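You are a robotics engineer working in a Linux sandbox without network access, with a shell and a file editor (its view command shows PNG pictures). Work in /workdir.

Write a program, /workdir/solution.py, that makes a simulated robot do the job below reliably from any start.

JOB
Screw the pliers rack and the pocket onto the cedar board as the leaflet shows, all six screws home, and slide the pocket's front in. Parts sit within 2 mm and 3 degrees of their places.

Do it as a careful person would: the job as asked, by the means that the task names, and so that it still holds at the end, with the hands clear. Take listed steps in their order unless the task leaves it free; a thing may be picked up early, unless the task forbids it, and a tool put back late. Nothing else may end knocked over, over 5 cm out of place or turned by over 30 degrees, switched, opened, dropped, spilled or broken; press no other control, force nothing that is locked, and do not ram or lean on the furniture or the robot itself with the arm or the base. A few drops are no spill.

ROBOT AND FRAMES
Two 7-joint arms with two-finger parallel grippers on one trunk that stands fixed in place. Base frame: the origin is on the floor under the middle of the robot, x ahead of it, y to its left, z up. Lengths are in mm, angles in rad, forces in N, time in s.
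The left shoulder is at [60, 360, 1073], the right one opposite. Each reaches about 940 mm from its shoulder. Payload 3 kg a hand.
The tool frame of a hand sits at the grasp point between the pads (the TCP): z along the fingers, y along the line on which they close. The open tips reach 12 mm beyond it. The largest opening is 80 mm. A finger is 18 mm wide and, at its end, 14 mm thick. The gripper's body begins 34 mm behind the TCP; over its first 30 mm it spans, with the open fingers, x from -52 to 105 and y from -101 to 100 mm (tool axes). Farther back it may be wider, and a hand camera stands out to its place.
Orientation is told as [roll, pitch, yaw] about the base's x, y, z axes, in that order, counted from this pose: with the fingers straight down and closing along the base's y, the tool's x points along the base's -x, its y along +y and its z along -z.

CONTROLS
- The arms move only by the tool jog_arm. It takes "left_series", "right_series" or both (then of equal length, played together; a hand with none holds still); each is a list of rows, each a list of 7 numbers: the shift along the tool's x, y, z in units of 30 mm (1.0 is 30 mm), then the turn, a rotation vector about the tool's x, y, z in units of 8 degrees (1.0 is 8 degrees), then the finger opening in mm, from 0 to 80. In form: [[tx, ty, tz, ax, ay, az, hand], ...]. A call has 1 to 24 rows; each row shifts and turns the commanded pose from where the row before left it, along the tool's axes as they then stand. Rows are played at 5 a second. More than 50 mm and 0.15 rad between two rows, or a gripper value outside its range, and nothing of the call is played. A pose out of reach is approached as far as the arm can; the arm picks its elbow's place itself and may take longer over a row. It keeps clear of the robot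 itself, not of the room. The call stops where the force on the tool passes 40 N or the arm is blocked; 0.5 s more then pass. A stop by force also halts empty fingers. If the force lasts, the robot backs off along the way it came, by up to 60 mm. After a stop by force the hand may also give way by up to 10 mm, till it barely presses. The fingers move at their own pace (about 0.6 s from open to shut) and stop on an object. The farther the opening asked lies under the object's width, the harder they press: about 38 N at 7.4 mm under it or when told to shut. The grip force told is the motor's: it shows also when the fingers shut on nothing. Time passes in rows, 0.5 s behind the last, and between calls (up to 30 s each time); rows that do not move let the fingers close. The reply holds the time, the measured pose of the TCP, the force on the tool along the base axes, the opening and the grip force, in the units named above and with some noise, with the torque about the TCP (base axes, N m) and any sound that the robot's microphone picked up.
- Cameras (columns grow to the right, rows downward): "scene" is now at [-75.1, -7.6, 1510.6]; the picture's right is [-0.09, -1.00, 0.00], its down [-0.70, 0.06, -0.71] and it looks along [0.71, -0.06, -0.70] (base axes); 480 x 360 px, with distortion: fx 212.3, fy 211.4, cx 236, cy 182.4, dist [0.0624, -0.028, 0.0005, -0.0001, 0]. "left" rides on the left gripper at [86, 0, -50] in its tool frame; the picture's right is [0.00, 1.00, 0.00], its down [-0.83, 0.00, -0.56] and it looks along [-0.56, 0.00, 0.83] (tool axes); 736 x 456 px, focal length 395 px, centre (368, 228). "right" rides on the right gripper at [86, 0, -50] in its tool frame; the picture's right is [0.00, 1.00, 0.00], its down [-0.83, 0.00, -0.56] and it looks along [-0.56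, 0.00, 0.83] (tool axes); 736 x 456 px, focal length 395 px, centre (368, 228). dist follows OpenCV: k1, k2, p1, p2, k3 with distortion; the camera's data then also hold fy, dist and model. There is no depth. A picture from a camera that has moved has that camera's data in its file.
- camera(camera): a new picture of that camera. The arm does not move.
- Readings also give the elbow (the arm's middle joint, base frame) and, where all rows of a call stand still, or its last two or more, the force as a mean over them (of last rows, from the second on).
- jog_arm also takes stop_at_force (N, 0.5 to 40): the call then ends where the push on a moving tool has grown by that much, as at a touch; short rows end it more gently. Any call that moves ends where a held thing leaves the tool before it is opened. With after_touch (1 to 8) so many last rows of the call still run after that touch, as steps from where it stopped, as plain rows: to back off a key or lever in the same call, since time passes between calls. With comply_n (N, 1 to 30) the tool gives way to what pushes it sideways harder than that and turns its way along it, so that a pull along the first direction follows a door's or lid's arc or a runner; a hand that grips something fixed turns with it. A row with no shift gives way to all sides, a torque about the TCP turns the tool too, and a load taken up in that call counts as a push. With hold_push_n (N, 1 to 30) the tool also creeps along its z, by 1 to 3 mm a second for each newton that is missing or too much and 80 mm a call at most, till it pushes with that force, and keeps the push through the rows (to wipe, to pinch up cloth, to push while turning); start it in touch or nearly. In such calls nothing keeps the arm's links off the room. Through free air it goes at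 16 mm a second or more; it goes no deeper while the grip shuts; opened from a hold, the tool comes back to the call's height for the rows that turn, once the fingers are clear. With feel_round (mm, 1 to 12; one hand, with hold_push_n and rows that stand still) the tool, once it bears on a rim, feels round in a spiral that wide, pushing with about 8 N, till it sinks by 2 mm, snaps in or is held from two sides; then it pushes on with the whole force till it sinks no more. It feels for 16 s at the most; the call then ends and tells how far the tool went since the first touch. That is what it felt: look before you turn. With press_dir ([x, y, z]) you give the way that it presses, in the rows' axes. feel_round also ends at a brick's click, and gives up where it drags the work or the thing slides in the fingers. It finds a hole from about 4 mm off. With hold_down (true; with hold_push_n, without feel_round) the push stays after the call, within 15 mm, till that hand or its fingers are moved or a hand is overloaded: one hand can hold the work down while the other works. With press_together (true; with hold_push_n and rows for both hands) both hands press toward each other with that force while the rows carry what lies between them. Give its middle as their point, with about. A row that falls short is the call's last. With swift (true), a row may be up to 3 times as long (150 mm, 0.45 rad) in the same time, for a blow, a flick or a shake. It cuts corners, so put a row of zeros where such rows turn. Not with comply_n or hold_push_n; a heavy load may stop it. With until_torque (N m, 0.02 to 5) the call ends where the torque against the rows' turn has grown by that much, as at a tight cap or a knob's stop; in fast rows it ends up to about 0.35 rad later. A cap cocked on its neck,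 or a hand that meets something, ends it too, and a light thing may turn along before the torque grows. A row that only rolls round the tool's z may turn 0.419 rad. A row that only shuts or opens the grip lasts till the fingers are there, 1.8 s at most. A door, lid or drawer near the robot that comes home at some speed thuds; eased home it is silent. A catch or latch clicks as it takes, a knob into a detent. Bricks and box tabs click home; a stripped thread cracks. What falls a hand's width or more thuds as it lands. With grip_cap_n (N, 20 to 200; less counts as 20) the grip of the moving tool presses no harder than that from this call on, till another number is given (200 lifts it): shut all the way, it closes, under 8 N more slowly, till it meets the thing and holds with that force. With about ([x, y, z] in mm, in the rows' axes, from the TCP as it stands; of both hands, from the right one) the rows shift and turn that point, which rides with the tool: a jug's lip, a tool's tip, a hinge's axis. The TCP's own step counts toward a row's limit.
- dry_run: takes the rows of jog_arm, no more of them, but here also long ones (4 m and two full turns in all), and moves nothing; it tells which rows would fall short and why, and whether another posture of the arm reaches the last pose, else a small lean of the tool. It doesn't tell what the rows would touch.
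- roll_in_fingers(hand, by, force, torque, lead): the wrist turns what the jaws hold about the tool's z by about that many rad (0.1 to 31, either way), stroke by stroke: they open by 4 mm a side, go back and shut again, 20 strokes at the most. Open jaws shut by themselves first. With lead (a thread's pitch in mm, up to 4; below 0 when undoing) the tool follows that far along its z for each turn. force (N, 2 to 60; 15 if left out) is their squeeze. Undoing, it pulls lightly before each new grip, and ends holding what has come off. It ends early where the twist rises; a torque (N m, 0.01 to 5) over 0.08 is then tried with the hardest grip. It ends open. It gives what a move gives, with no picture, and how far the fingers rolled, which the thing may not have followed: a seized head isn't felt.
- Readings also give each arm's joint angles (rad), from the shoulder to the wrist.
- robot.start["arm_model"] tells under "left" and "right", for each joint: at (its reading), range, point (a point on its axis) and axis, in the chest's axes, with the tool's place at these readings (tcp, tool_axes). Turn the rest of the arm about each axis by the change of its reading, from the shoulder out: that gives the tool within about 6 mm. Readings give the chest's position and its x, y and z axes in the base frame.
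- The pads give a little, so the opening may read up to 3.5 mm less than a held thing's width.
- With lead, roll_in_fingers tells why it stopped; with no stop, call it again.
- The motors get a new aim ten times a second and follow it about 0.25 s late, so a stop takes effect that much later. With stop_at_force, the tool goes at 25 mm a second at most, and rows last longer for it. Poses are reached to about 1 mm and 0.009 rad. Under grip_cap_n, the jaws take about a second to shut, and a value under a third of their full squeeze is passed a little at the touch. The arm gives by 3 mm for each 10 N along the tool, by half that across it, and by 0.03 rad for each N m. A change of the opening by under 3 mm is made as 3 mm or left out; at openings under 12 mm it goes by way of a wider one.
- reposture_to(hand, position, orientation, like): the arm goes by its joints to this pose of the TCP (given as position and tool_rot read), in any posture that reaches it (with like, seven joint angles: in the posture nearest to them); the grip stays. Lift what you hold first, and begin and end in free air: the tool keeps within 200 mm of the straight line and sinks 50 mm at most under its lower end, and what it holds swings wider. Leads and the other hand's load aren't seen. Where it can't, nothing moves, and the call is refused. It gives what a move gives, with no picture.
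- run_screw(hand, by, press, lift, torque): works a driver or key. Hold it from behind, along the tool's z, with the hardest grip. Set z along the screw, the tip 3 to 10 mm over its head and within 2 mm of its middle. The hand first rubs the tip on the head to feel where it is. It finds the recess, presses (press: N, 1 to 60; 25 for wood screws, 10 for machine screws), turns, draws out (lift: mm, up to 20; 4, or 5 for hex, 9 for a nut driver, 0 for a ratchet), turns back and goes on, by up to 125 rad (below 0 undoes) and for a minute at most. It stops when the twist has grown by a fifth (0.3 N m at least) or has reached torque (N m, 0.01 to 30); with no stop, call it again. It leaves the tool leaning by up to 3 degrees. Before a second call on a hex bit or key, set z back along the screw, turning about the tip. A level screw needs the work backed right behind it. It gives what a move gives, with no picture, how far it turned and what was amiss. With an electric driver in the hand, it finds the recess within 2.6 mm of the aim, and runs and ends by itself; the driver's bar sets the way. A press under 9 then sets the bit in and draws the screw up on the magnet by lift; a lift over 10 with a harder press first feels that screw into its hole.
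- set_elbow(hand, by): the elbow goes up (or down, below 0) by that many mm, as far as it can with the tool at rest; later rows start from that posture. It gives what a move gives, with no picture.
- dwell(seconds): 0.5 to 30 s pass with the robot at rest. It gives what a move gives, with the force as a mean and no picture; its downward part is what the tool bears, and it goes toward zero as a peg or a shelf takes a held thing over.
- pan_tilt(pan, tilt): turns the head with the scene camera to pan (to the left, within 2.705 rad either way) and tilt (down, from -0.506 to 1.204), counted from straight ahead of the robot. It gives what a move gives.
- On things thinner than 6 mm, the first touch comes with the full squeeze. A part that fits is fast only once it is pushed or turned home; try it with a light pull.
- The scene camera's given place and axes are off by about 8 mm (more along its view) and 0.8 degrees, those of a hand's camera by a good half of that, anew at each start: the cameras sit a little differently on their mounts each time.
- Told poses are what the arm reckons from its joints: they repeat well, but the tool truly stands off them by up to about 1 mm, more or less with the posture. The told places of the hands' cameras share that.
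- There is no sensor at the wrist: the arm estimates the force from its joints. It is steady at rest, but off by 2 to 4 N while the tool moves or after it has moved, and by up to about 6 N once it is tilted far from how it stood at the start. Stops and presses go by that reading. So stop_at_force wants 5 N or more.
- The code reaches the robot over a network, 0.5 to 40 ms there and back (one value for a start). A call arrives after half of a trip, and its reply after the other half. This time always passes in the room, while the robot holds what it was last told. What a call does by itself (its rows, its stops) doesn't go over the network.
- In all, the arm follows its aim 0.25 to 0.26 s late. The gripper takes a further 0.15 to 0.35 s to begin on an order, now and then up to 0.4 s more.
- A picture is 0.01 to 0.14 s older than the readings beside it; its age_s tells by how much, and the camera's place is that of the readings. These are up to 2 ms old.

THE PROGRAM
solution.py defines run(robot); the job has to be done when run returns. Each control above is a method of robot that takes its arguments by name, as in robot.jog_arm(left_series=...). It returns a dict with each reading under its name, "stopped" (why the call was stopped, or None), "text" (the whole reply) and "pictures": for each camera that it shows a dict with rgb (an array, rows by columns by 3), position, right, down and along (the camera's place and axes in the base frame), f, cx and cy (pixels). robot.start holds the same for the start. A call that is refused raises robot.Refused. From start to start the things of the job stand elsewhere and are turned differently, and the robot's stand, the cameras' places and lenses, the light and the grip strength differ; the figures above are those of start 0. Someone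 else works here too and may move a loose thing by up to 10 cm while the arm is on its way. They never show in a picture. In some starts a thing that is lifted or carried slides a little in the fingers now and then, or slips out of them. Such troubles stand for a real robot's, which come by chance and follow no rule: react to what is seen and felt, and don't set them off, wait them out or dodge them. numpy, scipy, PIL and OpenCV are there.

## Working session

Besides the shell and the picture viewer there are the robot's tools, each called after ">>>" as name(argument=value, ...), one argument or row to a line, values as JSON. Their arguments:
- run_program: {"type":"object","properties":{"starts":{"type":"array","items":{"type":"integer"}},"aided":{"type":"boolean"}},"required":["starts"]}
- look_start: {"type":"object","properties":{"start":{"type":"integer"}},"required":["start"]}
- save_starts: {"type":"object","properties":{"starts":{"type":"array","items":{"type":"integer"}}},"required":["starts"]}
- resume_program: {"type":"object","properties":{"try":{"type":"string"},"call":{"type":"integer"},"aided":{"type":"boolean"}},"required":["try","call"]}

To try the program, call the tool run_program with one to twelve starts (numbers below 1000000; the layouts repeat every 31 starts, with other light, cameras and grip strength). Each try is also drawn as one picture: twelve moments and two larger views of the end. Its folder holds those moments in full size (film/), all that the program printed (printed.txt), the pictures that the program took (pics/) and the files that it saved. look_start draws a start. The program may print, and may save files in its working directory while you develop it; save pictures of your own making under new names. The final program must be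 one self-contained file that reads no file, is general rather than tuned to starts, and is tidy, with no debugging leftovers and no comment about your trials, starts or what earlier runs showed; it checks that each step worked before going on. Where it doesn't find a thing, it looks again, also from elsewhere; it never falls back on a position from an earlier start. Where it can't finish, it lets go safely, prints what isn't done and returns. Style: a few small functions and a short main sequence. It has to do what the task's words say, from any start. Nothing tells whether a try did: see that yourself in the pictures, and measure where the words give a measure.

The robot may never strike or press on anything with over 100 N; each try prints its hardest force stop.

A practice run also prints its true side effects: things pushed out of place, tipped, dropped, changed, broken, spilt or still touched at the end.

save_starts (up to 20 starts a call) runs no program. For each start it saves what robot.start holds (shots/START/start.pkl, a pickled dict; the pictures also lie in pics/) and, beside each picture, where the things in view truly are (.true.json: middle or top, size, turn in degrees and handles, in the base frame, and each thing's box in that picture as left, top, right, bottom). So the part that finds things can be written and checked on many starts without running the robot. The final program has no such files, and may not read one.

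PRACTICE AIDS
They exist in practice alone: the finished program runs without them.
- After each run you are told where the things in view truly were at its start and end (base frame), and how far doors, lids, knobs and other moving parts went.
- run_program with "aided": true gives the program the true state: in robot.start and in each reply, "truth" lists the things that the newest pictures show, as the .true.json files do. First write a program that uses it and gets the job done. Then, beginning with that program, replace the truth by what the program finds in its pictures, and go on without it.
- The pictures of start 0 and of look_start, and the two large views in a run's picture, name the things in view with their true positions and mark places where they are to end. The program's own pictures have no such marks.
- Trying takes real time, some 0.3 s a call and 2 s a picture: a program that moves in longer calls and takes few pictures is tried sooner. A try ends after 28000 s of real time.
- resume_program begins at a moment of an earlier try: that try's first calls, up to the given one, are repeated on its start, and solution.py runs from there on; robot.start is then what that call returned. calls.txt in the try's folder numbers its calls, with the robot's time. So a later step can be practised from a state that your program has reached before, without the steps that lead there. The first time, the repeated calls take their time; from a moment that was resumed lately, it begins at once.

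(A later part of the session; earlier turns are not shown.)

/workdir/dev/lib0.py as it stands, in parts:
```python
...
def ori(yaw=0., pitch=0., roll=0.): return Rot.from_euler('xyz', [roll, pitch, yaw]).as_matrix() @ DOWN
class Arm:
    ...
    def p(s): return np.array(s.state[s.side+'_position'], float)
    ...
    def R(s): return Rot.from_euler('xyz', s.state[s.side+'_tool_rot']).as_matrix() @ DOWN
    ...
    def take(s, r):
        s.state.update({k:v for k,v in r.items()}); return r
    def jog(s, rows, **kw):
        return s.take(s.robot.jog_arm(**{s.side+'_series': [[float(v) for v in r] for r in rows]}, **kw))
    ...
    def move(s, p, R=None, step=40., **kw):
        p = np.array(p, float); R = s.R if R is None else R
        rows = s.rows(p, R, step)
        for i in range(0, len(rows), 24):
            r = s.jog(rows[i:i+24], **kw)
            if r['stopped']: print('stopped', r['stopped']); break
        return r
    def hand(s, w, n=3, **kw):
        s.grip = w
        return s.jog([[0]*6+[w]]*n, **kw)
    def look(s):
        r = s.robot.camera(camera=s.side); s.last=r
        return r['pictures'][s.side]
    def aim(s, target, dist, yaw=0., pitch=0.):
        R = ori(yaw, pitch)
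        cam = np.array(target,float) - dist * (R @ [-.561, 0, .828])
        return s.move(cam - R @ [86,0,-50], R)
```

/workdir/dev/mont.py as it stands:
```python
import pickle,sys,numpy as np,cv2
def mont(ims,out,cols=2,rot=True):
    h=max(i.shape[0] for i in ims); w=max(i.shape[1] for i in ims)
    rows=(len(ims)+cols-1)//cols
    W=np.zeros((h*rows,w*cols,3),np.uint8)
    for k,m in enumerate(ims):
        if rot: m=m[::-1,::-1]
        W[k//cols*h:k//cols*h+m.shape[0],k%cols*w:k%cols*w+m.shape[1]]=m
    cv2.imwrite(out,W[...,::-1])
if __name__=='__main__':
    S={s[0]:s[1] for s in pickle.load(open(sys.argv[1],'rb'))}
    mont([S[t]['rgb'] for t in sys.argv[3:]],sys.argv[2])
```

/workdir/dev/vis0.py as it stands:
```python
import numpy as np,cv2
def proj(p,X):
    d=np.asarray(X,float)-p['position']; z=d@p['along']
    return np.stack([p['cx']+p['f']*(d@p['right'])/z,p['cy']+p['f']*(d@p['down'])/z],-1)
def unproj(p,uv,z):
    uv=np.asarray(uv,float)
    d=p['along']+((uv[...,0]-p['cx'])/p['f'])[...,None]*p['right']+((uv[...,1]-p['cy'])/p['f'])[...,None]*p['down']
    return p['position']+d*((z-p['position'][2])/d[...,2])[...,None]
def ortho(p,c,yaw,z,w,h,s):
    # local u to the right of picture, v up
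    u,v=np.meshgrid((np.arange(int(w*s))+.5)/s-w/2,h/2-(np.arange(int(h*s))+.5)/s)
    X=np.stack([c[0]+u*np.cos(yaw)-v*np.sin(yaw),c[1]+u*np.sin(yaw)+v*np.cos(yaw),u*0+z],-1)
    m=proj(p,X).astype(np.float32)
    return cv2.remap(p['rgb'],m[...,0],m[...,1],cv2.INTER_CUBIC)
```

View /workdir/pics/m.png

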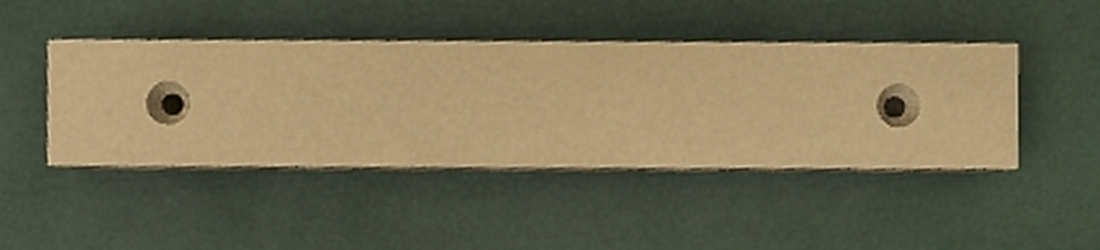

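```bash
cd /workdir; cat dev/lib0.py > solution.py; cat >> solution.py <<'E'
def run(robot):
    st = dict(robot.start); L = Arm(robot,'left',st); R = Arm(robot,'right',st)
    shots=[]
    def shot(A,tag,*a):
        A.aim(*a); p0=A.p; A.take(robot.dwell(seconds=0.5)); p=A.look(); shots.append((tag,p,A.p,A.R,st[A.side+'_joint angles'])); print(tag,p0,A.p,st[A.side+'_tool_rot'],(A.R.T@(p['position']-A.p)).round(1))
    L.move([450,400,1050], ori())
    B=np.array([753,-1,759.])
    for A,sg in [(R,-1),(L,1)]:
        A.move([550,sg*150,1000], ori())
        k=0
        for dy,dist,yaw,pitch in [(0,300,0,0.2),(0,260,0.9,0.1),(0,260,-0.9,0.1),(60,200,0,0.5),(-60,200,0,-.2),(80,150,0,0.1),(-80,150,0,0.0),(0,170,1.3,0.1),(0,170,-1.3,0.1),(0,330,0,-.3),(120,140,0,0.4),(0,140,0,0.3)]:
            shot(A,f'{A.side}{k}',B+[0,sg*dy,0],dist,yaw,pitch); k+=1
        if A is R:
            shot(A,'bar',[603,72,754],200,0,0.5)
            A.move([450,-200,1050], ori())
            A.move([450,-400,1050], ori())
    shot(L,'sp',[672,290,750],150,0,0.5)
    shot(L,'sp2',[672,290,750],150,0.9,0.)
    shot(L,'bl',[758,256,750],120,-.2,-.2)
    shot(L,'bl2',[758,256,750],120,1.2,-.2)
    shot(L,'bl3',[758,256,750],130,-.2,.5)
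    shot(L,'fr',[907,388,750],150,0.4,-.3)
    shot(L,'fr2',[907,388,750],150,-0.5,-.3)
    pickle.dump(shots,open('shots.pkl','wb'))
    print(L.last.keys())
E
cp solution.py dev/cal_run.py
```

```text
(no output)
```

>>> run_program(
  starts=[21],
)

```text
start 21: the program ran to its end; ended at 116 s after 101 calls; force stops 0; side effects: none; picture: runs/006_start21/film.png
truly, at the start (base frame, mm): cedar board middle [753.0, -1.0, 749.0], turned -96.0 degrees; walnut spacer middle [668.0, 253.0, 750.0], turned -160.0 degrees; walnut spacer middle [676.0, 326.0, 750.0], turned -153.0 degrees; pliers bar middle [603.0, 72.0, 747.0], turned -92.0 degrees; grooved cherry block middle [758.0, 256.0, 750.0], turned 168.0 degrees; grooved cherry block middle [882.0, 304.0, 750.0], turned 10.0 degrees; pocket front middle [907.0, 388.0, 750.0], turned -67.0 degrees; wood screw middle [568.0, -206.0, 761.0], turned -56.0 degrees; wood screw middle [585.0, -230.0, 761.0], turned -56.0 degrees; wood screw middle [602.0, -255.0, 761.0], turned -56.0 degrees; wood screw middle [593.0, -189.0, 761.0], turned -56.0 degrees; wood screw middle [610.0, -214.0, 761.0], turned -56.0 degrees; wood screw middle [627.0, -238.0, 761.0], turned -56.0 degrees; electric cross screwdriver middle [741.0, -307.0, 899.0], turned -83.0 degrees; way bar (green end pushed in: it drives in; red: o middle [737.0, -308.0, 848.0], slid to 5.0 (shut -5.0, open 5.0); cross screwdriver middle [752.0, -390.0, 841.0], turned -83.0 degrees
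truly, at the end (base frame, mm): cedar board middle [753.0, -1.0, 749.0], turned -96.0 degrees; walnut spacer middle [668.0, 253.0, 750.0], turned -160.0 degrees; walnut spacer middle [676.0, 326.0, 750.0], turned -153.0 degrees; pliers bar middle [603.0, 72.0, 747.0], turned -92.0 degrees; grooved cherry block middle [758.0, 256.0, 750.0], turned 168.0 degrees; grooved cherry block middle [882.0, 304.0, 750.0], turned 10.0 degrees; pocket front middle [907.0, 388.0, 750.0], turned -67.0 degrees; wood screw middle [568.0, -206.0, 761.0], turned -56.0 degrees; wood screw middle [585.0, -230.0, 761.0], turned -56.0 degrees; wood screw middle [602.0, -255.0, 761.0], turned -56.0 degrees; wood screw middle [593.0, -189.0, 761.0], turned -56.0 degrees; wood screw middle [610.0, -214.0, 761.0], turned -56.0 degrees; wood screw middle [627.0, -238.0, 761.0], turned -56.0 degrees; electric cross screwdriver middle [741.0, -307.0, 899.0], turned -83.0 degrees; cross screwdriver middle [752.0, -390.0, 841.0], turned -83.0 degrees; holder board leaflet middle [1055.0, 72.0, 873.0], turned -87.0 degrees
truly, parts that move: way bar (green end pushed in: it drives in; red: o slides from -5 (shut) to 5 (open) mm: 5 at the start, 5 to 5 on the way, 5 at the end
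t5 [762.  -80.3 833.3] [762.2 -81.4 832.5] [0.0, 0.098, 0.0] [ 85.9  -0.5 -51.2]
right6 [755.5  39.  832.8] [755.8  38.9 833.2] [0.002, 0.023, -0.004] [ 85.7  -0.4 -51.4]
right7 [753.2  -1.4 849.5] [752.9  -1.5 850.5] [-0.005, 0.105, 1.304] [ 86.5  -0.4 -51.2]
right8 [752.9  -1.3 850.7] [752.8  -1.5 850.5] [-0.003, 0.104, -1.302] [ 85.9   0.4 -51.5]
right9 [ 5.927e+02 -7.000e-01  9.427e+02] [ 5.925e+02 -6.000e-01  9.425e+02] [0.0, -0.302, -0.003] [ 85.7  -0.3 -51.1]
right10 [ 759.7 -105.7  833.2] [ 759.9 -105.5  833.4] [0.004, 0.306, 0.003] [ 86.1  -0.4 -51.1]
right11 [ 759.4 -102.5  833.6] [ 759.2 -102.6  833.3] [0.004, 0.306, 0.003] [ 86.1  -0.7 -51.2]
bar [634.3  72.  867.7] [634.5  71.2 867.5] [-0.005, 0.496, -0.005] [ 86.1  -0.4 -51.4]
left0 [710.8  -1.8 971.2] [711.1  -1.5 970.9] [-0.002, 0.194, 0.0] [ 86.8  -0.6 -50.2]
left1 [726.8 -34.8 929.5] [726.6 -34.9 929.7] [0.002, 0.106, 0.897] [ 86.8   0.2 -50.3]
left2 [725.7  32.8 930.2] [725.7  32.8 930. ] [0.002, 0.101, -0.897] [ 85.8  -0.7 -50.4]
left3 [744.2  42.  909.9] [744.2  42.  910.3] [-0.045, 0.23, -0.612] [ 86.2  -0.8 -50.2]
left4 [704.5 -60.6 867. ] [704.3 -61.1 867.2] [0.007, -0.202, -0.002] [ 86.7  -0.5 -50.5]
left5 [761.4  78.6 832.3] [761.9  79.  832.2] [0.0, 0.1, 0.002] [ 86.5  -0.5 -50. ]
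left6 [755.  -40.4 832.6] [755.2 -40.1 832.9] [0.0, 0.025, 0.002] [ 86.6  -0.7 -50.4]
left7 [753.6  -1.2 851.1] [753.6  -1.3 850.3] [-0.002, 0.1, 1.297] [ 87.    0.4 -50.3]
left8 [753.1  -2.  850.8] [753.2  -1.9 850.3] [-0.005, 0.103, -1.298] [ 86.1  -0.4 -50.5]
left9 [ 5.921e+02 -1.000e-01  9.419e+02] [ 5.923e+02 -2.000e-01  9.417e+02] [-0.007, -0.302, 0.0] [ 86.6  -0.5 -50.8]
left10 [758.9 104.  835. ] [758.9 103.6 835.5] [0.004, 0.304, -0.002] [ 86.5  -0.4 -49.9]
left11 [758.2  99.8 834.2] [758.2  99.8 834.4] [0.004, 0.302, -0.002] [ 86.3  -0.6 -50.2]
sp [708.6 289.9 814.5] [708.7 289.6 814.5] [-0.003, 0.501, 0.002] [ 86.4  -0.6 -49.8]
sp2 [672.9 291.9 823.6] [673.  291.7 823.8] [-0.003, -0.002, 0.899] [ 87.1   0.  -50.2]
bl [766.9 253.8 802.3] [766.8 254.  802.1] [0.002, -0.196, -0.199] [ 86.6  -0.3 -50.3]
bl2 [760.7 263.9 801.9] [760.7 263.9 802. ] [-0.002, -0.201, 1.198] [ 86.7   0.3 -50.2]
bl3 [785.4 253.2 796.3] [785.4 253.2 796.3] [0.11, 0.312, 0.225] [ 86.7  -0.7 -50.5]
fr [888.3 380.7 822.3] [888.3 380.8 821.8] [-0.002, -0.299, 0.402] [ 86.9  -0.3 -50.5]
fr2 [889.5 396.3 821.9] [889.5 397.5 821.8] [0.003, -0.296, -0.499] [ 86.4  -0.8 -50.1]
dict_keys(['stopped', 'text', 'taken', 'pictures'])
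```

```bash
cd /workdir; cat > dev/ba.py <<'E'
import sys; sys.path.insert(0,'/workdir/dev')
from vis0 import *; import pickle
from scipy.optimize import least_squares
from scipy.spatial.transform import Rotation as Rot
S=pickle.load(open(sys.argv[1],'rb'))
c=np.array([753,-1.]); a=np.radians(-96)
H=np.array([[-152,24],[-12,24],[60,3],[142,3.]])
Hw=np.c_[c+H@np.array([[np.cos(a),np.sin(a)],[-np.sin(a),np.cos(a)]]),[756]*4]
def dot(p,X,w=30):
    uv=proj(p,X)
    if not(15<uv[0]<720 and 15<uv[1]<380): return
    s=6
    im=ortho(p,X,0,X[2],w,w,s).astype(np.float32)[...,0]
    sc=cv2.GaussianBlur(im,(0,0),1.0*s)/(1+cv2.erode(cv2.morphologyEx(cv2.GaussianBlur(im,(0,0),.5*s),cv2.MORPH_CLOSE,np.ones((5*s,5*s))),np.ones((3,3))))
    sc2=sc.copy(); m=3*s; sc2[:m]=sc2[-m:]=1; sc2[:,:m]=sc2[:,-m:]=1
    # roundness via hessian determinant
    g=cv2.GaussianBlur(np.log(im.clip(0)+10),(0,0),1.0*s)
    xx=cv2.Sobel(g,-1,2,0);yy=cv2.Sobel(g,-1,0,2);xy=cv2.Sobel(g,-1,1,1)
    e=(xx+yy)/2-np.sqrt(((xx-yy)/2)**2+xy**2); e[:m]=e[-m:]=0;e[:,:m]=e[:,-m:]=0
    j,i=np.unravel_index(e.argmax(),e.shape)
    if e.max()*s*s/4<0.05: return
    pt=im[j-m:j+m+1,i-m:i+m+1]; bg=np.median(pt); wg=np.clip(bg*.8-pt,0,None)
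    jj,ii=np.mgrid[-m:m+1,-m:m+1]; wg*=(jj**2+ii**2<m*m)
    i=i+(wg*ii).sum()/wg.sum(); j=j+(wg*jj).sum()/wg.sum()
    return proj(p,X+[(i+.5)/s-w/2,w/2-(j+.5)/s,0])
def fix(p,x):
    M=np.array([p['right'],p['down'],p['along']]).T
    M2=M@Rot.from_rotvec(x[3:6]/200).as_matrix()
    q=dict(p); q.update(position=p['position']+M@x[:3],right=M2[:,0],down=M2[:,1],along=M2[:,2],f=p['f']*(1+x[6]/200),cx=p['cx']-.5,cy=p['cy']-.5); return q
cal={}
for side in ['right','left']:
    V=[s for s in S if s[0].startswith(side)]
    obs=[(k,h,dot(s[1],Hw[h])) for k,s in enumerate(V) for h in range(4)]; obs=[o for o in obs if o[2] is not None]
    for usef in [0,1]:
        def f(x):
            xx=x[:7].copy(); xx[6]*=usef
            C=[fix(s[1],xx) for s in V]; X=Hw+x[7:].reshape(4,3)
            return np.concatenate([(unproj(C[k],uv,X[h,2])-X[h])[:2] for k,h,uv in obs]+[x[:7]*.003])
        r=least_squares(f,np.zeros(19),loss='soft_l1',f_scale=.3)
        X=Hw+r.x[7:].reshape(4,3)
        print(side,len(obs),r.x[:7].round(2),'med',np.median(abs(r.fun)).round(3)); print(X.round(2).tolist())
        u=(X[1]-X[0])[:2]; u/=np.linalg.norm(u); print('  rel',np.round([[(x-X[0])[:2]@u,(x-X[0])[:2]@[-u[1],u[0]]] for x in X],2).tolist(),np.degrees(np.arctan2(u[1],u[0])))
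        if not usef:
            cal[side]=r.x[:7]*[1,1,1,1,1,1,0]
            e=r.fun[:-7].reshape(-1,2)
            for k in range(len(V)): print('   ',k,[(h,e[i].round(2).tolist()) for i,(kk,h,_) in enumerate(obs) if kk==k])
out={}
for s in S:
    side='right' if s[0].startswith('right') or s[0]=='bar' else 'left'
    out[s[0]]=fix(s[1],cal[side])
pickle.dump(out,open('/workdir/dev/fixed21.pkl','wb'))
E
python3 dev/ba.py runs/006_start21/shots.pkl
```

```text
right 39 [-2.08  1.7   0.09 -0.48 -0.52 -1.24 -0.  ] med 0.071
[[789.58, 140.25, 756.38], [774.12, 1.06, 756.29], [746.36, -67.24, 756.38], [737.44, -146.64, 756.51]]
  rel [[0.0, 0.0], [140.05, 0.0], [210.99, -20.05], [290.89, -20.15]] -96.33823807926248
    0 [(0, [0.19, 0.19]), (1, [0.08, 0.24]), (2, [0.16, 0.18]), (3, [0.17, 0.07])]
    1 [(0, [-0.12, -0.22]), (1, [0.0, -0.11]), (2, [-0.09, -0.0]), (3, [0.04, -0.09])]
    2 [(0, [-0.01, 0.0]), (1, [-0.15, -0.03]), (2, [-0.1, -0.07]), (3, [-0.26, -0.1])]
    3 [(0, [-0.13, -0.17]), (1, [-0.14, -0.04]), (2, [0.0, 0.12]), (3, [-0.11, 0.3])]
    4 [(0, [-0.0, -0.03]), (1, [0.04, -0.04]), (2, [0.05, -0.12])]
    5 [(1, [-0.06, -0.1]), (2, [-0.1, -0.05]), (3, [-0.12, 0.01])]
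    6 [(0, [0.11, 0.13]), (1, [0.13, 0.02]), (2, [-0.05, -0.06])]
    7 [(1, [-0.15, -0.04]), (2, [-0.19, -0.03])]
    8 [(1, [0.04, 0.15]), (2, [0.07, 0.21])]
    9 [(0, [-0.02, 0.08]), (1, [0.06, -0.01]), (2, [0.04, -0.01]), (3, [0.01, -0.15])]
    10 [(1, [-0.02, 0.03]), (2, [0.05, 0.01]), (3, [0.07, 0.12])]
    11 [(1, [0.15, -0.03]), (2, [0.16, -0.12]), (3, [0.17, -0.09])]
right 39 [-2.09  1.69  0.19 -0.47 -0.51 -1.24 -0.11] med 0.072
[[789.58, 140.28, 756.36], [774.12, 1.06, 756.27], [746.36, -67.24, 756.36], [737.43, -146.64, 756.5]]
  rel [[0.0, 0.0], [140.07, 0.0], [211.02, -20.05], [290.92, -20.16]] -96.33716548287201
left 36 [ 0.75  0.66 -4.17 -0.53 -0.88  0.91 -0.  ] med 0.095
[[787.51, 139.75, 759.14], [773.33, 1.49, 756.86], [745.71, -66.99, 756.46], [737.03, -146.75, 756.32]]
  rel [[0.0, 0.0], [138.99, -0.0], [209.92, -20.49], [290.15, -20.98]] -95.8579382618106
    0 [(0, [-0.21, -0.47]), (1, [-0.14, -0.02]), (2, [0.1, -0.07]), (3, [0.01, -0.17])]
    1 [(0, [-0.04, -2.05]), (1, [-0.12, -0.24]), (2, [0.08, 0.02]), (3, [0.08, 0.07])]
    2 [(0, [0.1, 0.4]), (1, [-0.09, 0.02]), (2, [0.01, -0.04]), (3, [-0.2, 0.15])]
    3 [(0, [0.18, -0.02]), (1, [0.02, -0.15]), (2, [0.16, -0.12]), (3, [-0.05, 0.03])]
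    4 [(1, [-0.66, 0.01]), (2, [-0.18, 0.29]), (3, [-0.01, 0.29])]
    5 [(0, [-0.61, -0.23]), (1, [0.08, 0.03])]
    6 [(1, [-0.06, -0.18]), (2, [0.26, -0.13]), (3, [0.21, -0.16])]
    7 [(1, [-0.07, 0.01]), (2, [-0.05, 0.17])]
    8 [(1, [-0.0, 0.09]), (2, [-0.08, -0.1])]
    9 [(0, [16.81, 13.49]), (1, [19.41, 12.23]), (2, [-0.35, 0.06]), (3, [-0.04, -0.18])]
    10 [(0, [-0.02, 0.22]), (1, [0.22, 0.18])]
    11 [(0, [-0.05, 0.04]), (1, [0.17, -0.12])]
left 36 [ 0.86  0.7  -5.02 -0.57 -0.98  1.    0.79] med 0.098
[[787.5, 139.67, 759.38], [773.32, 1.46, 757.01], [745.7, -66.97, 756.58], [737.02, -146.69, 756.37]]
  rel [[0.0, 0.0], [138.94, -0.0], [209.82, -20.49], [290.02, -20.98]] -95.8606293736631
```

```bash
cd /workdir; python3 - <<'E'
import sys; sys.path.insert(0,'/workdir/dev')
from vis0 import *; import pickle
from scipy.ndimage import map_coordinates, gaussian_filter1d
S=pickle.load(open('dev/fixed21.pkl','rb'))
a=np.radians(-96.34); U=np.array([np.cos(a),np.sin(a)]); V=np.array([-U[1],U[0]])
c=np.array([774.12,1.06])+5*U-20*V; print(c)
def edge(p,A,B,n,z,rng=2.5):
    t=np.linspace(0,1,30)[:,None,None]; s=np.arange(-rng,rng+.01,.05)[None,:,None]
    L=np.array(A)+(np.array(B)-A)*t+s*np.array(n)
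    X=np.concatenate([c+L[...,:1]*U+L[...,1:]*V,L[...,:1]*0+z],-1); uv=proj(p,X)
    if uv.min()<0 or uv[...,0].max()>735 or uv[...,1].max()>380: return None
    pr=map_coordinates(p['rgb'][...,0].astype(float),[uv[...,1],uv[...,0]],order=1).mean(0)
    g=gaussian_filter1d(pr,4,order=1); k=abs(g).argmax()
    return round(float(np.dot(A,np.abs(n))+s[0,k,0]),2)
for nm,(u,w,l) in dict(r1=(-145,16.5,36.5),r2=(-5,16.5,36.5),r3=(66,13.5,28.5),r4=(146,13.5,28.5),b=(0,180,70)).items():
    for e,(A,B,n) in dict(L=((u-w,-l*.8),(u-w,l*.8),(1,0)),R=((u+w,-l*.8),(u+w,l*.8),(1,0)),N=((u-w*.6,-l),(u+w*.6,-l),(0,1)),F=((u-w*.6,l),(u+w*.6,l),(0,1))).items():
        print(nm,e,[edge(S[f'right{k}'],A,B,n,759.3) for k in range(12)])
from mont import mont
mont([S[t]['rgb'][60:380,150:600].repeat(2,0).repeat(2,1)[:,100:836] for t in ['bl','bl2','fr','fr2']],'pics/m.png')
E
```

```text
[753.69017692  -1.70085652]
r1 L [-161.85, None, None, -161.45, -161.55, None, -162.05, None, None, -161.5, None, None]
r1 R [-129.0, -128.75, -128.5, -128.5, -128.65, None, -129.0, None, None, -128.65, None, None]
r1 N [-36.15, -36.3, None, -36.4, -36.0, None, -36.2, None, None, -35.85, None, None]
r1 F [36.85, None, 36.65, 36.6, 37.1, None, 37.05, None, None, 37.1, None, None]
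r2 L [-21.75, -21.4, -21.2, -21.2, -21.25, -21.55, -21.35, -21.5, -21.35, -21.45, -21.7, -21.75]
r2 R [11.4, 11.45, 11.75, 11.75, 11.8, 11.4, 11.8, 11.45, 11.7, 11.7, 11.25, 11.25]
r2 N [-36.25, -36.45, -36.5, -36.5, -36.15, -36.4, -36.3, -36.65, -36.45, -36.0, -36.35, -36.25]
r2 F [36.8, 36.6, 36.55, 36.5, 37.1, 36.75, 37.0, 36.45, 36.7, 37.05, 36.75, 36.95]
r3 L [52.5, 52.55, 52.95, 52.8, 53.05, 52.65, 53.05, 52.6, 52.95, 52.85, 52.5, 52.55]
r3 R [79.6, 79.6, 79.85, 79.8, 80.05, 79.6, 80.15, None, 79.85, 79.9, 79.45, 79.5]
r3 N [-28.3, -28.45, -28.65, -28.6, -28.1, -28.4, -28.3, -28.7, -28.45, -28.0, -28.35, -28.25]
r3 F [28.7, 28.55, 28.45, 28.45, 29.0, 28.7, 28.9, 28.4, 28.65, 28.95, 28.7, 28.9]
r4 L [132.65, 132.7, 133.05, 132.85, None, 132.8, None, None, None, 133.05, 132.65, 132.75]
r4 R [159.6, None, 159.9, 159.8, None, 159.85, None, None, None, 160.05, 159.7, 159.8]
r4 N [-28.35, None, -28.6, -28.6, None, -28.45, None, None, None, -28.0, -28.4, -28.3]
r4 F [28.65, 28.55, 28.35, 28.35, None, 28.65, None, None, None, 28.9, 28.7, 28.8]
b L [-180.65, None, None, None, -180.35, None, None, None, None, -180.45, None, None]
b R [180.3, None, None, None, None, None, None, None, None, 180.75, 180.3, 180.45]
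b N [-69.95, None, -70.2, None, None, None, None, None, None, -69.75, None, None]
b F [70.55, 70.35, 70.35, 70.25, 70.9, None, 70.8, None, None, 70.8, None, None]
```

View /workdir/pics/m.png

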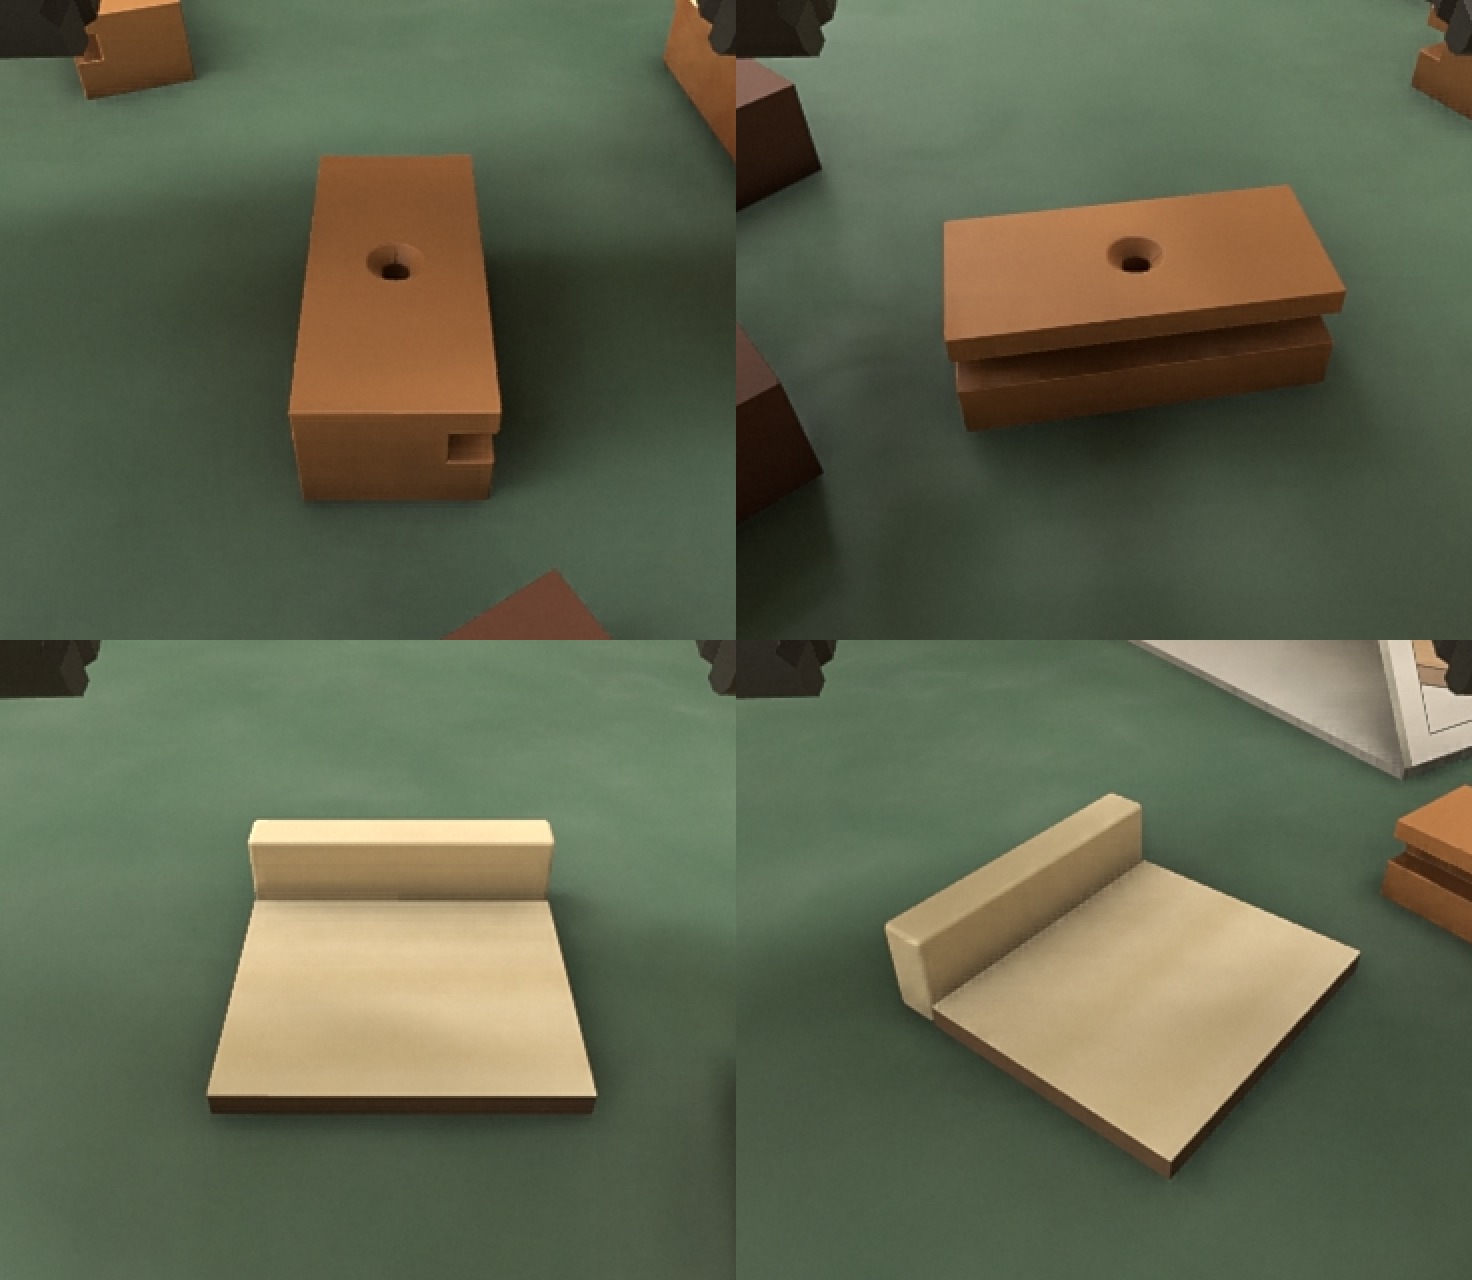

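```bash
cd /workdir; python3 - <<'E'
import sys; sys.path.insert(0,'/workdir/dev')
from vis0 import *; import pickle
S=pickle.load(open('dev/fixed21.pkl','rb'))
def o(xy): 
    xy=np.array(xy,float); return np.stack([150+(735.5-xy[...,0]%736+100)/2-.5,60+(639.5-xy[...,1]%640)/2-.5],-1)
def onplane(p,uv,P,n):
    d=p['along']+((uv[:,0]-p['cx'])/p['f'])[:,None]*p['right']+((uv[:,1]-p['cy'])/p['f'])[:,None]*p['down']
    return p['position']+d*(((P-p['position'])@n)/(d@n))[:,None]
p=S['bl']; T=unproj(p,o([[289.5,413],[501,413],[472,155],[321,156]]),760.3); print(np.linalg.norm(T-np.roll(T,1,0),axis=1))
u=(T[1]-T[0]);u/=np.linalg.norm(u); n=np.cross(u,[0,0,1])
X=onplane(p,o([[447,434],[447,463],[494,463],[499,433],[490,499],[303,499]]),T[0],n); print(np.c_[(X-T[0])@u,X[:,2]-760.3].round(2))
p=S['bl2']; T=unproj(p,o([[944,340],[1346,290],[1290,184],[944,221]]),760.3); print(np.linalg.norm(T-np.roll(T,1,0),axis=1))
u=(T[1]-T[0]);u/=np.linalg.norm(u); n=np.cross(u,[0,0,1])
X=onplane(p,o([[950,362],[959,393],[967,431],[1341,311],[1333,344],[1326,381]]),T[0],n); print(np.c_[(X-T[0])@u,X[:,2]-760.3].round(2))
p=S['fr']
T=unproj(p,o([[207,1096],[597,1096],[548,901],[255,901]]),744.3); print(np.linalg.norm(T-np.roll(T,1,0),axis=1))
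u=(T[1]-T[0]);u/=np.linalg.norm(u); n=np.cross(u,[0,0,1])
X=onplane(p,o([[209,1114],[594,1114]]),T[0],n); print(np.c_[(X-T[0])@u,X[:,2]].round(2))
X=unproj(p,o([[249,844],[554,844],[549,820],[255,820]]),760.3); print(np.c_[(X-T[0])@u,(X-T[0])@n].round(2))
p=S['fr2']
T=unproj(p,o([[1171,1161],[1360,952],[1143,860],[933,1005]]),744.3); print(np.linalg.norm(T-np.roll(T,1,0),axis=1))
u=(T[1]-T[0]);u/=np.linalg.norm(u); n=np.cross(u,[0,0,1])
X=onplane(p,o([[1170,1179]]),T[0],n); print(np.c_[(X-T[0])@u,X[:,2]].round(2))
X=unproj(p,o([[885,927],[919,944],[1141,804],[1112,793]]),760.3); print(np.c_[(X-T[0])@u,(X-T[0])@n].round(2))
E
```

```text
[56.00438098 26.06178088 56.2724165  26.28012666]
[[ 19.58  -4.32]
 [ 19.84 -10.74]
 [ 26.08 -10.74]
 [ 26.17  -4.1 ]
 [ 26.23 -19.55]
 [ -0.05 -19.57]]
[25.94008859 56.45055216 26.06705362 56.54190059]
[[  0.08  -4.43]
 [  0.29 -11.14]
 [  0.12 -20.1 ]
 [ 56.51  -4.22]
 [ 56.59 -11.32]
 [ 57.04 -20.1 ]]
[56.74445184 65.93208489 56.798009   66.01321939]
[[-3.6000e-01  7.3961e+02]
 [ 6.6150e+01  7.3960e+02]]
[[  0.85 -54.96]
 [ 65.18 -55.03]
 [ 65.63 -65.15]
 [  0.68 -65.07]]
[56.91079379 65.61672266 56.93274622 65.20449411]
[[-8.0000e-02  7.3968e+02]]
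[[ -1.02 -64.58]
 [ -0.41 -55.77]
 [ 64.1  -56.39]
 [ 64.08 -64.97]]
```

```bash
cd /workdir; cat >> dev/lib0.py <<'E'
def both(L, R, pl, pr, Rl=None, Rr=None, step=40., **kw):
    Rl = L.R if Rl is None else Rl; Rr = R.R if Rr is None else Rr
    n = max(len(L.rows(np.array(pl,float), Rl, step)), len(R.rows(np.array(pr,float), Rr, step)))
    def rows(A,p,Q):
        p0, R0 = A.p, A.R; w = Rot.from_matrix(R0.T @ Q).as_rotvec()
        return [[float(v) for v in [*((R0 @ Rot.from_rotvec(w*i/n).as_matrix()).T @ (p-p0)/n/30), *(w/n/np.radians(8)), A.grip]] for i in range(n)]
    r = L.take(L.robot.jog_arm(left_series=rows(L,np.array(pl,float),Rl), right_series=rows(R,np.array(pr,float),Rr), **kw))
    return r
def brief(A, tag='', r=None):
    s=A.state
    print(tag, A.side, 't', s['time'], A.p, s[A.side+'_tool_rot'], 'F', A.F, 'T', s[A.side+'_torque'], 'open', s[A.side+'_opening'], s[A.side+'_finger_force'], s['stopped'], flush=True)
    if r is not None:
        for l in r['text'].split('\n'):
            if not l.startswith(('left','right','chest','head','time')): print('    >',l)
E
cat dev/lib0.py > solution.py; cat >> solution.py <<'E'
def run(robot):
    st = dict(robot.start); L = Arm(robot,'left',st); R = Arm(robot,'right',st)
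    L.move([600,200,900], ori()); brief(L)
    for i in range(3): L.jog([[0]*6+[80]]); brief(L,'zero')
    for i in range(8): L.jog([[0,.3/30,0,0,0,0,80]]); brief(L,'y.3')
    for i in range(4): L.move([600,200,900], ori()); brief(L,'again')
    L.hand(0); R.hand(0)
    both(L,R,[765,140,820],[735,-146,820],ori(),ori()); brief(L); brief(R)
    L.move([765,140,745],step=8,stop_at_force=6); brief(L,'touch')
    R.move([735,-146,745],step=8,stop_at_force=6); brief(R,'touch')
    r=both(L,R,L.p+[-40,0,0],R.p+[-40,0,0],step=4,hold_push_n=10); brief(L,'drag',r); brief(R)
    both(L,R,L.p+[0,0,100],R.p+[0,0,260],ori(),ori())
    L.hand(80); R.hand(80)
    R.move([741,-307,1020],ori(np.radians(7))); R.look()
    R.move([741,-307,940],step=15,stop_at_force=10); brief(R,'at driver')
    r=R.hand(0); brief(R,'grip',r); R.look()
    r=R.move(R.p+[0,0,85],step=10); brief(R,'lift',r); R.look()
    R.move([650,-214,1025],ori(0)); R.look()
    R.take(robot.dwell(seconds=.5)); brief(R)
    L.aim([650,-214,850],260,-1.0,-.6); L.look()
E
```

```text
(no output)
```

>>> run_program(
  starts=[21],
)

```text
start 21: the program ran to its end; ended at 47 s after 37 calls; force stops 0; side effects: hb tools power is still touched; picture: runs/007_start21/film.png
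truly, at the start (base frame, mm): cedar board middle [753.0, -1.0, 749.0], turned -96.0 degrees; walnut spacer middle [668.0, 253.0, 750.0], turned -160.0 degrees; walnut spacer middle [676.0, 326.0, 750.0], turned -153.0 degrees; pliers bar middle [603.0, 72.0, 747.0], turned -92.0 degrees; grooved cherry block middle [758.0, 256.0, 750.0], turned 168.0 degrees; grooved cherry block middle [882.0, 304.0, 750.0], turned 10.0 degrees; pocket front middle [907.0, 388.0, 750.0], turned -67.0 degrees; wood screw middle [568.0, -206.0, 761.0], turned -56.0 degrees; wood screw middle [585.0, -230.0, 761.0], turned -56.0 degrees; wood screw middle [602.0, -255.0, 761.0], turned -56.0 degrees; wood screw middle [593.0, -189.0, 761.0], turned -56.0 degrees; wood screw middle [610.0, -214.0, 761.0], turned -56.0 degrees; wood screw middle [627.0, -238.0, 761.0], turned -56.0 degrees; electric cross screwdriver middle [741.0, -307.0, 899.0], turned -83.0 degrees; way bar (green end pushed in: it drives in; red: o middle [737.0, -308.0, 848.0], slid to 5.0 (shut -5.0, open 5.0); cross screwdriver middle [752.0, -390.0, 841.0], turned -83.0 degrees
truly, at the end (base frame, mm): cedar board middle [718.0, -1.0, 749.0], turned -96.0 degrees; walnut spacer middle [668.0, 253.0, 750.0], turned -160.0 degrees; walnut spacer middle [676.0, 326.0, 750.0], turned -153.0 degrees; pliers bar middle [603.0, 72.0, 747.0], turned -92.0 degrees; grooved cherry block middle [758.0, 256.0, 750.0], turned 168.0 degrees; grooved cherry block middle [882.0, 304.0, 750.0], turned 10.0 degrees; pocket front middle [907.0, 388.0, 750.0], turned -67.0 degrees; wood screw middle [568.0, -206.0, 761.0], turned -56.0 degrees; wood screw middle [585.0, -230.0, 761.0], turned -56.0 degrees; wood screw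 middle [602.0, -255.0, 761.0], turned -56.0 degrees; wood screw middle [593.0, -189.0, 761.0], turned -56.0 degrees; wood screw middle [610.0, -214.0, 761.0], turned -56.0 degrees; wood screw middle [627.0, -238.0, 761.0], turned -56.0 degrees; electric cross screwdriver middle [650.0, -214.0, 985.0], turned -90.0 degrees; way bar (green end pushed in: it drives in; red: o middle [646.0, -214.0, 934.0], slid to 5.0 (shut -5.0, open 5.0); electric cross screwdriver shaft middle [651.0, -214.0, 881.0], turned to 0.0 degrees (shut 0.0, open 360.0)
truly, parts that move: way bar (green end pushed in: it drives in; red: o slides from -5 (shut) to 5 (open) mm: 5 at the start, 5 to 5 on the way, 5 at the end; electric cross screwdriver shaft turns from 0 (shut) to 360 (open) degrees: 0 at the start, 0 to 0 on the way, 0 at the end
.8 201.8 899.5] [0.0, 0.0, 0.0] F [ 1.   0.8 -0.5] T [-0.04, 0.33, 0.01] open 79.9 0.0 None
y.3 left t 9.4 [599.9 202.9 899.5] [0.0, 0.0, 0.0] F [ 1.2  0.2 -0.8] T [0.04, 0.27, 0.07] open 79.9 0.1 None
again left t 10.1 [599.8 199.2 900.7] [0.0, 0.0, 0.0] F [0.7 0.  0.5] T [-0.01, 0.06, 0.05] open 79.9 0.0 None
again left t 10.8 [600.2 200.4 899.5] [0.0, 0.0, 0.0] F [ 0.7  0.8 -0.8] T [-0.09, -0.04, 0.1] open 79.9 0.2 None
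again left t 11.6 [600.2 200.3 899.6] [0.0, 0.0, 0.0] F [ 0.6  0.8 -0.8] T [-0.09, -0.04, 0.09] open 79.9 0.0 None
again left t 12.3 [600.  200.3 900.9] [0.0, 0.0, 0.0] F [ 0.4  0.7 -1.6] T [-0.04, -0.12, 0.05] open 79.9 0.2 None
 left t 17.8 [764.9 139.2 820.8] [0.0, 0.002, 0.0] F [ 1.1 -0.5  0.1] T [0.29, 0.23, -0.03] open 0.0 25.0 None
 right t 17.8 [ 735.  -146.5  819.5] [0.0, 0.001, 0.0] F [ 0.1 -0.1 -0.5] T [0.07, -0.11, -0.07] open 0.0 25.0 None
stopped stopped in row 8 (left hand): the force on the tool changed by as much as was asked; the commanded pose now lies on the row's line, as far along as the tool got
touch left t 20.6 [764.7 140.4 771. ] [0.0, 0.002, 0.0] F [ 0.5 -0.2  0.4] T [0.27, 0.1, 0.02] open 0.0 25.3 stopped in row 8 (left hand): the force on the tool changed by as much as was asked; the commanded pose now lies on the row's line, as far along as the tool got
stopped stopped in row 8 (right hand): the force on the tool changed by as much as was asked; the commanded pose now lies on the row's line, as far along as the tool got
touch right t 23.5 [ 734.1 -146.3  770.9] [0.0, 0.0, 0.0] F [-0.3  0.4  1.8] T [0.11, 0.03, -0.04] open 0.0 25.5 stopped in row 8 (right hand): the force on the tool changed by as much as was asked; the commanded pose now lies on the row's line, as far along as the tool got
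drag left t 26.0 [728.7 140.7 770.5] [-0.005, -0.011, 0.003] F [6.4 0.6 9.3] T [-0.05, 0.06, 0.14] open 0.0 25.1 None
 right t 26.0 [ 697.5 -146.   771.2] [0.0, -0.009, 0.002] F [ 3.7 -1.2  9.3] T [0.06, -0.14, 0.26] open 0.0 25.2 None
at driver right t 37.4 [ 740.7 -306.8  939.3] [-0.005, 0.002, 0.115] F [-0.8  0.7  0.8] T [0.06, -0.08, 0.05] open 79.9 0.0 None
grip right t 39.6 [ 740.8 -306.8  939.5] [-0.003, 0.002, 0.115] F [-1.   0.7  1.1] T [0.06, -0.07, 0.05] open 42.2 31.5 None
lift right t 42.0 [ 740.7 -306.5 1023.9] [-0.003, 0.002, 0.115] F [-1.9  0.1 -4.7] T [0.14, -0.12, 0.06] open 42.2 31.9 None
 right t 44.5 [ 649.6 -214.  1025.8] [0.003, 0.0, 0.005] F [-1.4 -0.9 -2.7] T [0.25, -0.2, 0.07] open 42.2 32.2 None
```

```bash
cd /workdir; head -14 runs/007_start21/printed.txt | cut -c1-70; cat > dev/last.py <<'E'
import sys,glob,cv2,numpy as np
sys.path.insert(0,'/workdir/dev')
from mont import mont
run=glob.glob(f'/workdir/runs/{sys.argv[1]}_*')[0]
fs=sorted(f for f in glob.glob(run+'/pics/*.png') if '/000_' not in f)
sel=[fs[int(i)] for i in sys.argv[2:]] if len(sys.argv)>2 else fs
print(len(fs),[f.split('/')[-1] for f in sel])
mont([cv2.imread(f)[...,::-1] for f in sel],'/workdir/pics/m.png',cols=2 if len(sel)>1 else 1)
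E
python3 dev/last.py 007 0 1 3 4
```

```text
 left t 1.5 [600.1 200.9 899.6] [0.0, 0.003, 0.0] F [-0.3 -1.  -0.6] T
zero left t 2.2 [599.8 200.6 899.5] [0.0, 0.0, 0.0] F [ 0.6 -0.3 -0.4]
zero left t 3.0 [599.8 200.6 899.6] [0.0, 0.0, 0.0] F [ 0.7 -0.5 -0.5]
zero left t 3.7 [599.8 200.6 899.5] [0.0, 0.0, 0.0] F [ 0.7 -0.4 -0.4]
y.3 left t 4.4 [599.8 200.5 899.5] [0.0, 0.0, 0.0] F [ 0.7 -0.4 -0.4] 
y.3 left t 5.1 [599.8 200.5 899.5] [0.0, 0.0, 0.0] F [ 0.6 -0.4 -0.5] 
y.3 left t 5.8 [599.8 200.6 899.5] [0.0, 0.0, 0.0] F [ 0.7 -0.5 -0.4] 
y.3 left t 6.5 [599.8 201.8 899.5] [0.0, 0.0, 0.0] F [ 1.   0.8 -0.6] 
y.3 left t 7.3 [599.8 201.8 899.6] [0.0, 0.0, 0.0] F [ 1.1  0.8 -0.4] 
y.3 left t 8.0 [599.8 201.8 899.5] [0.0, 0.0, 0.0] F [ 1.1  0.8 -0.6] 
y.3 left t 8.7 [599.8 201.8 899.5] [0.0, 0.0, 0.0] F [ 1.   0.8 -0.5] 
y.3 left t 9.4 [599.9 202.9 899.5] [0.0, 0.0, 0.0] F [ 1.2  0.2 -0.8] 
again left t 10.1 [599.8 199.2 900.7] [0.0, 0.0, 0.0] F [0.7 0.  0.5] 
again left t 10.8 [600.2 200.4 899.5] [0.0, 0.0, 0.0] F [ 0.7  0.8 -0.
5 ['032_right.png', '036_right.png', '041_right.png', '044_left.png']
```

View /workdir/pics/m.png

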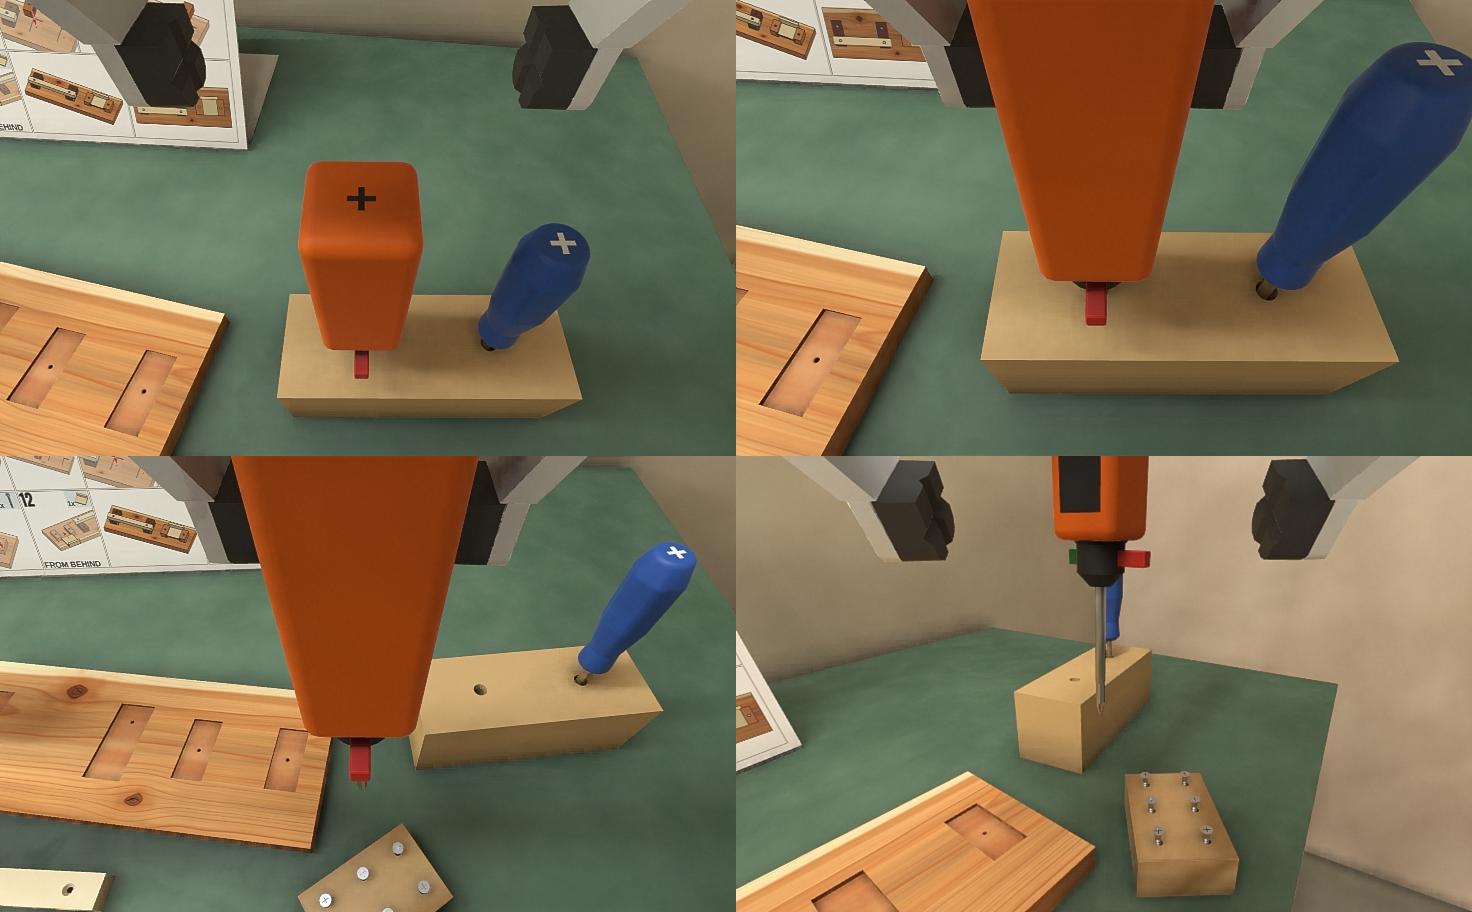

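```bash
cd /workdir; cat dev/lib0.py > solution.py; cat >> solution.py <<'E'
def run(robot):
    st = dict(robot.start); st.update(robot.dwell(seconds=.5)); L = Arm(robot,'left',st); R = Arm(robot,'right',st); R.grip=0
    L.move([650,150,950], ori())
    L.move([650,200,900], ori(.3))
    def j(*rows): L.jog([[*(np.array(r[:3])/30),*(np.array(r[3:])/np.radians(8)),80] for r in rows]); print(L.p,st['left_tool_rot'])
    j([0]*6)
    for i in range(6): j([0,10,0,0,0,0],[0,-9.7,0,0,0,0])
    for i in range(6): j([0.3,0,0,0,0,0])
    for i in range(8): j([0,0,0,0,0,.002])
    for i in range(6): j([0,0,0,0,0,.05],[0,0,0,0,0,-.048])
    for i in range(6): j([0,0,0,0,.002,0])
    L.grip=50
    L.move([758,256,800],ori(np.radians(-12))); L.move([758,256,759],step=15,stop_at_force=10)
    r=L.hand(0); brief(L,'grip',r); L.look()
    L.move(L.p+[0,0,70]); L.look()
    L.move([711,-67,800],ori(np.radians(-6.3))); L.look()
    r=L.move([711,-67,770],step=5,stop_at_force=6); brief(L,'touch'); L.look()
    r=L.jog([[0]*7]*3,hold_push_n=10,feel_round=3); brief(L,'feel',r); L.look()
    L.hand(45); L.move(L.p+[0,0,50]); L.look()
    L.move([600,150,900],ori())
    R.move([610,-214,777+194+6],ori(0),step=15)
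    L.aim([610,-214,790],200,-1.0,-.4); L.look()
    r=R.take(robot.run_screw(hand='right',by=0.1,press=6,lift=20)); brief(R,'pick',r); L.look()
    R.move(R.p+[0,0,30],step=10); L.look(); R.look()
E
```

```text
(no output)
```

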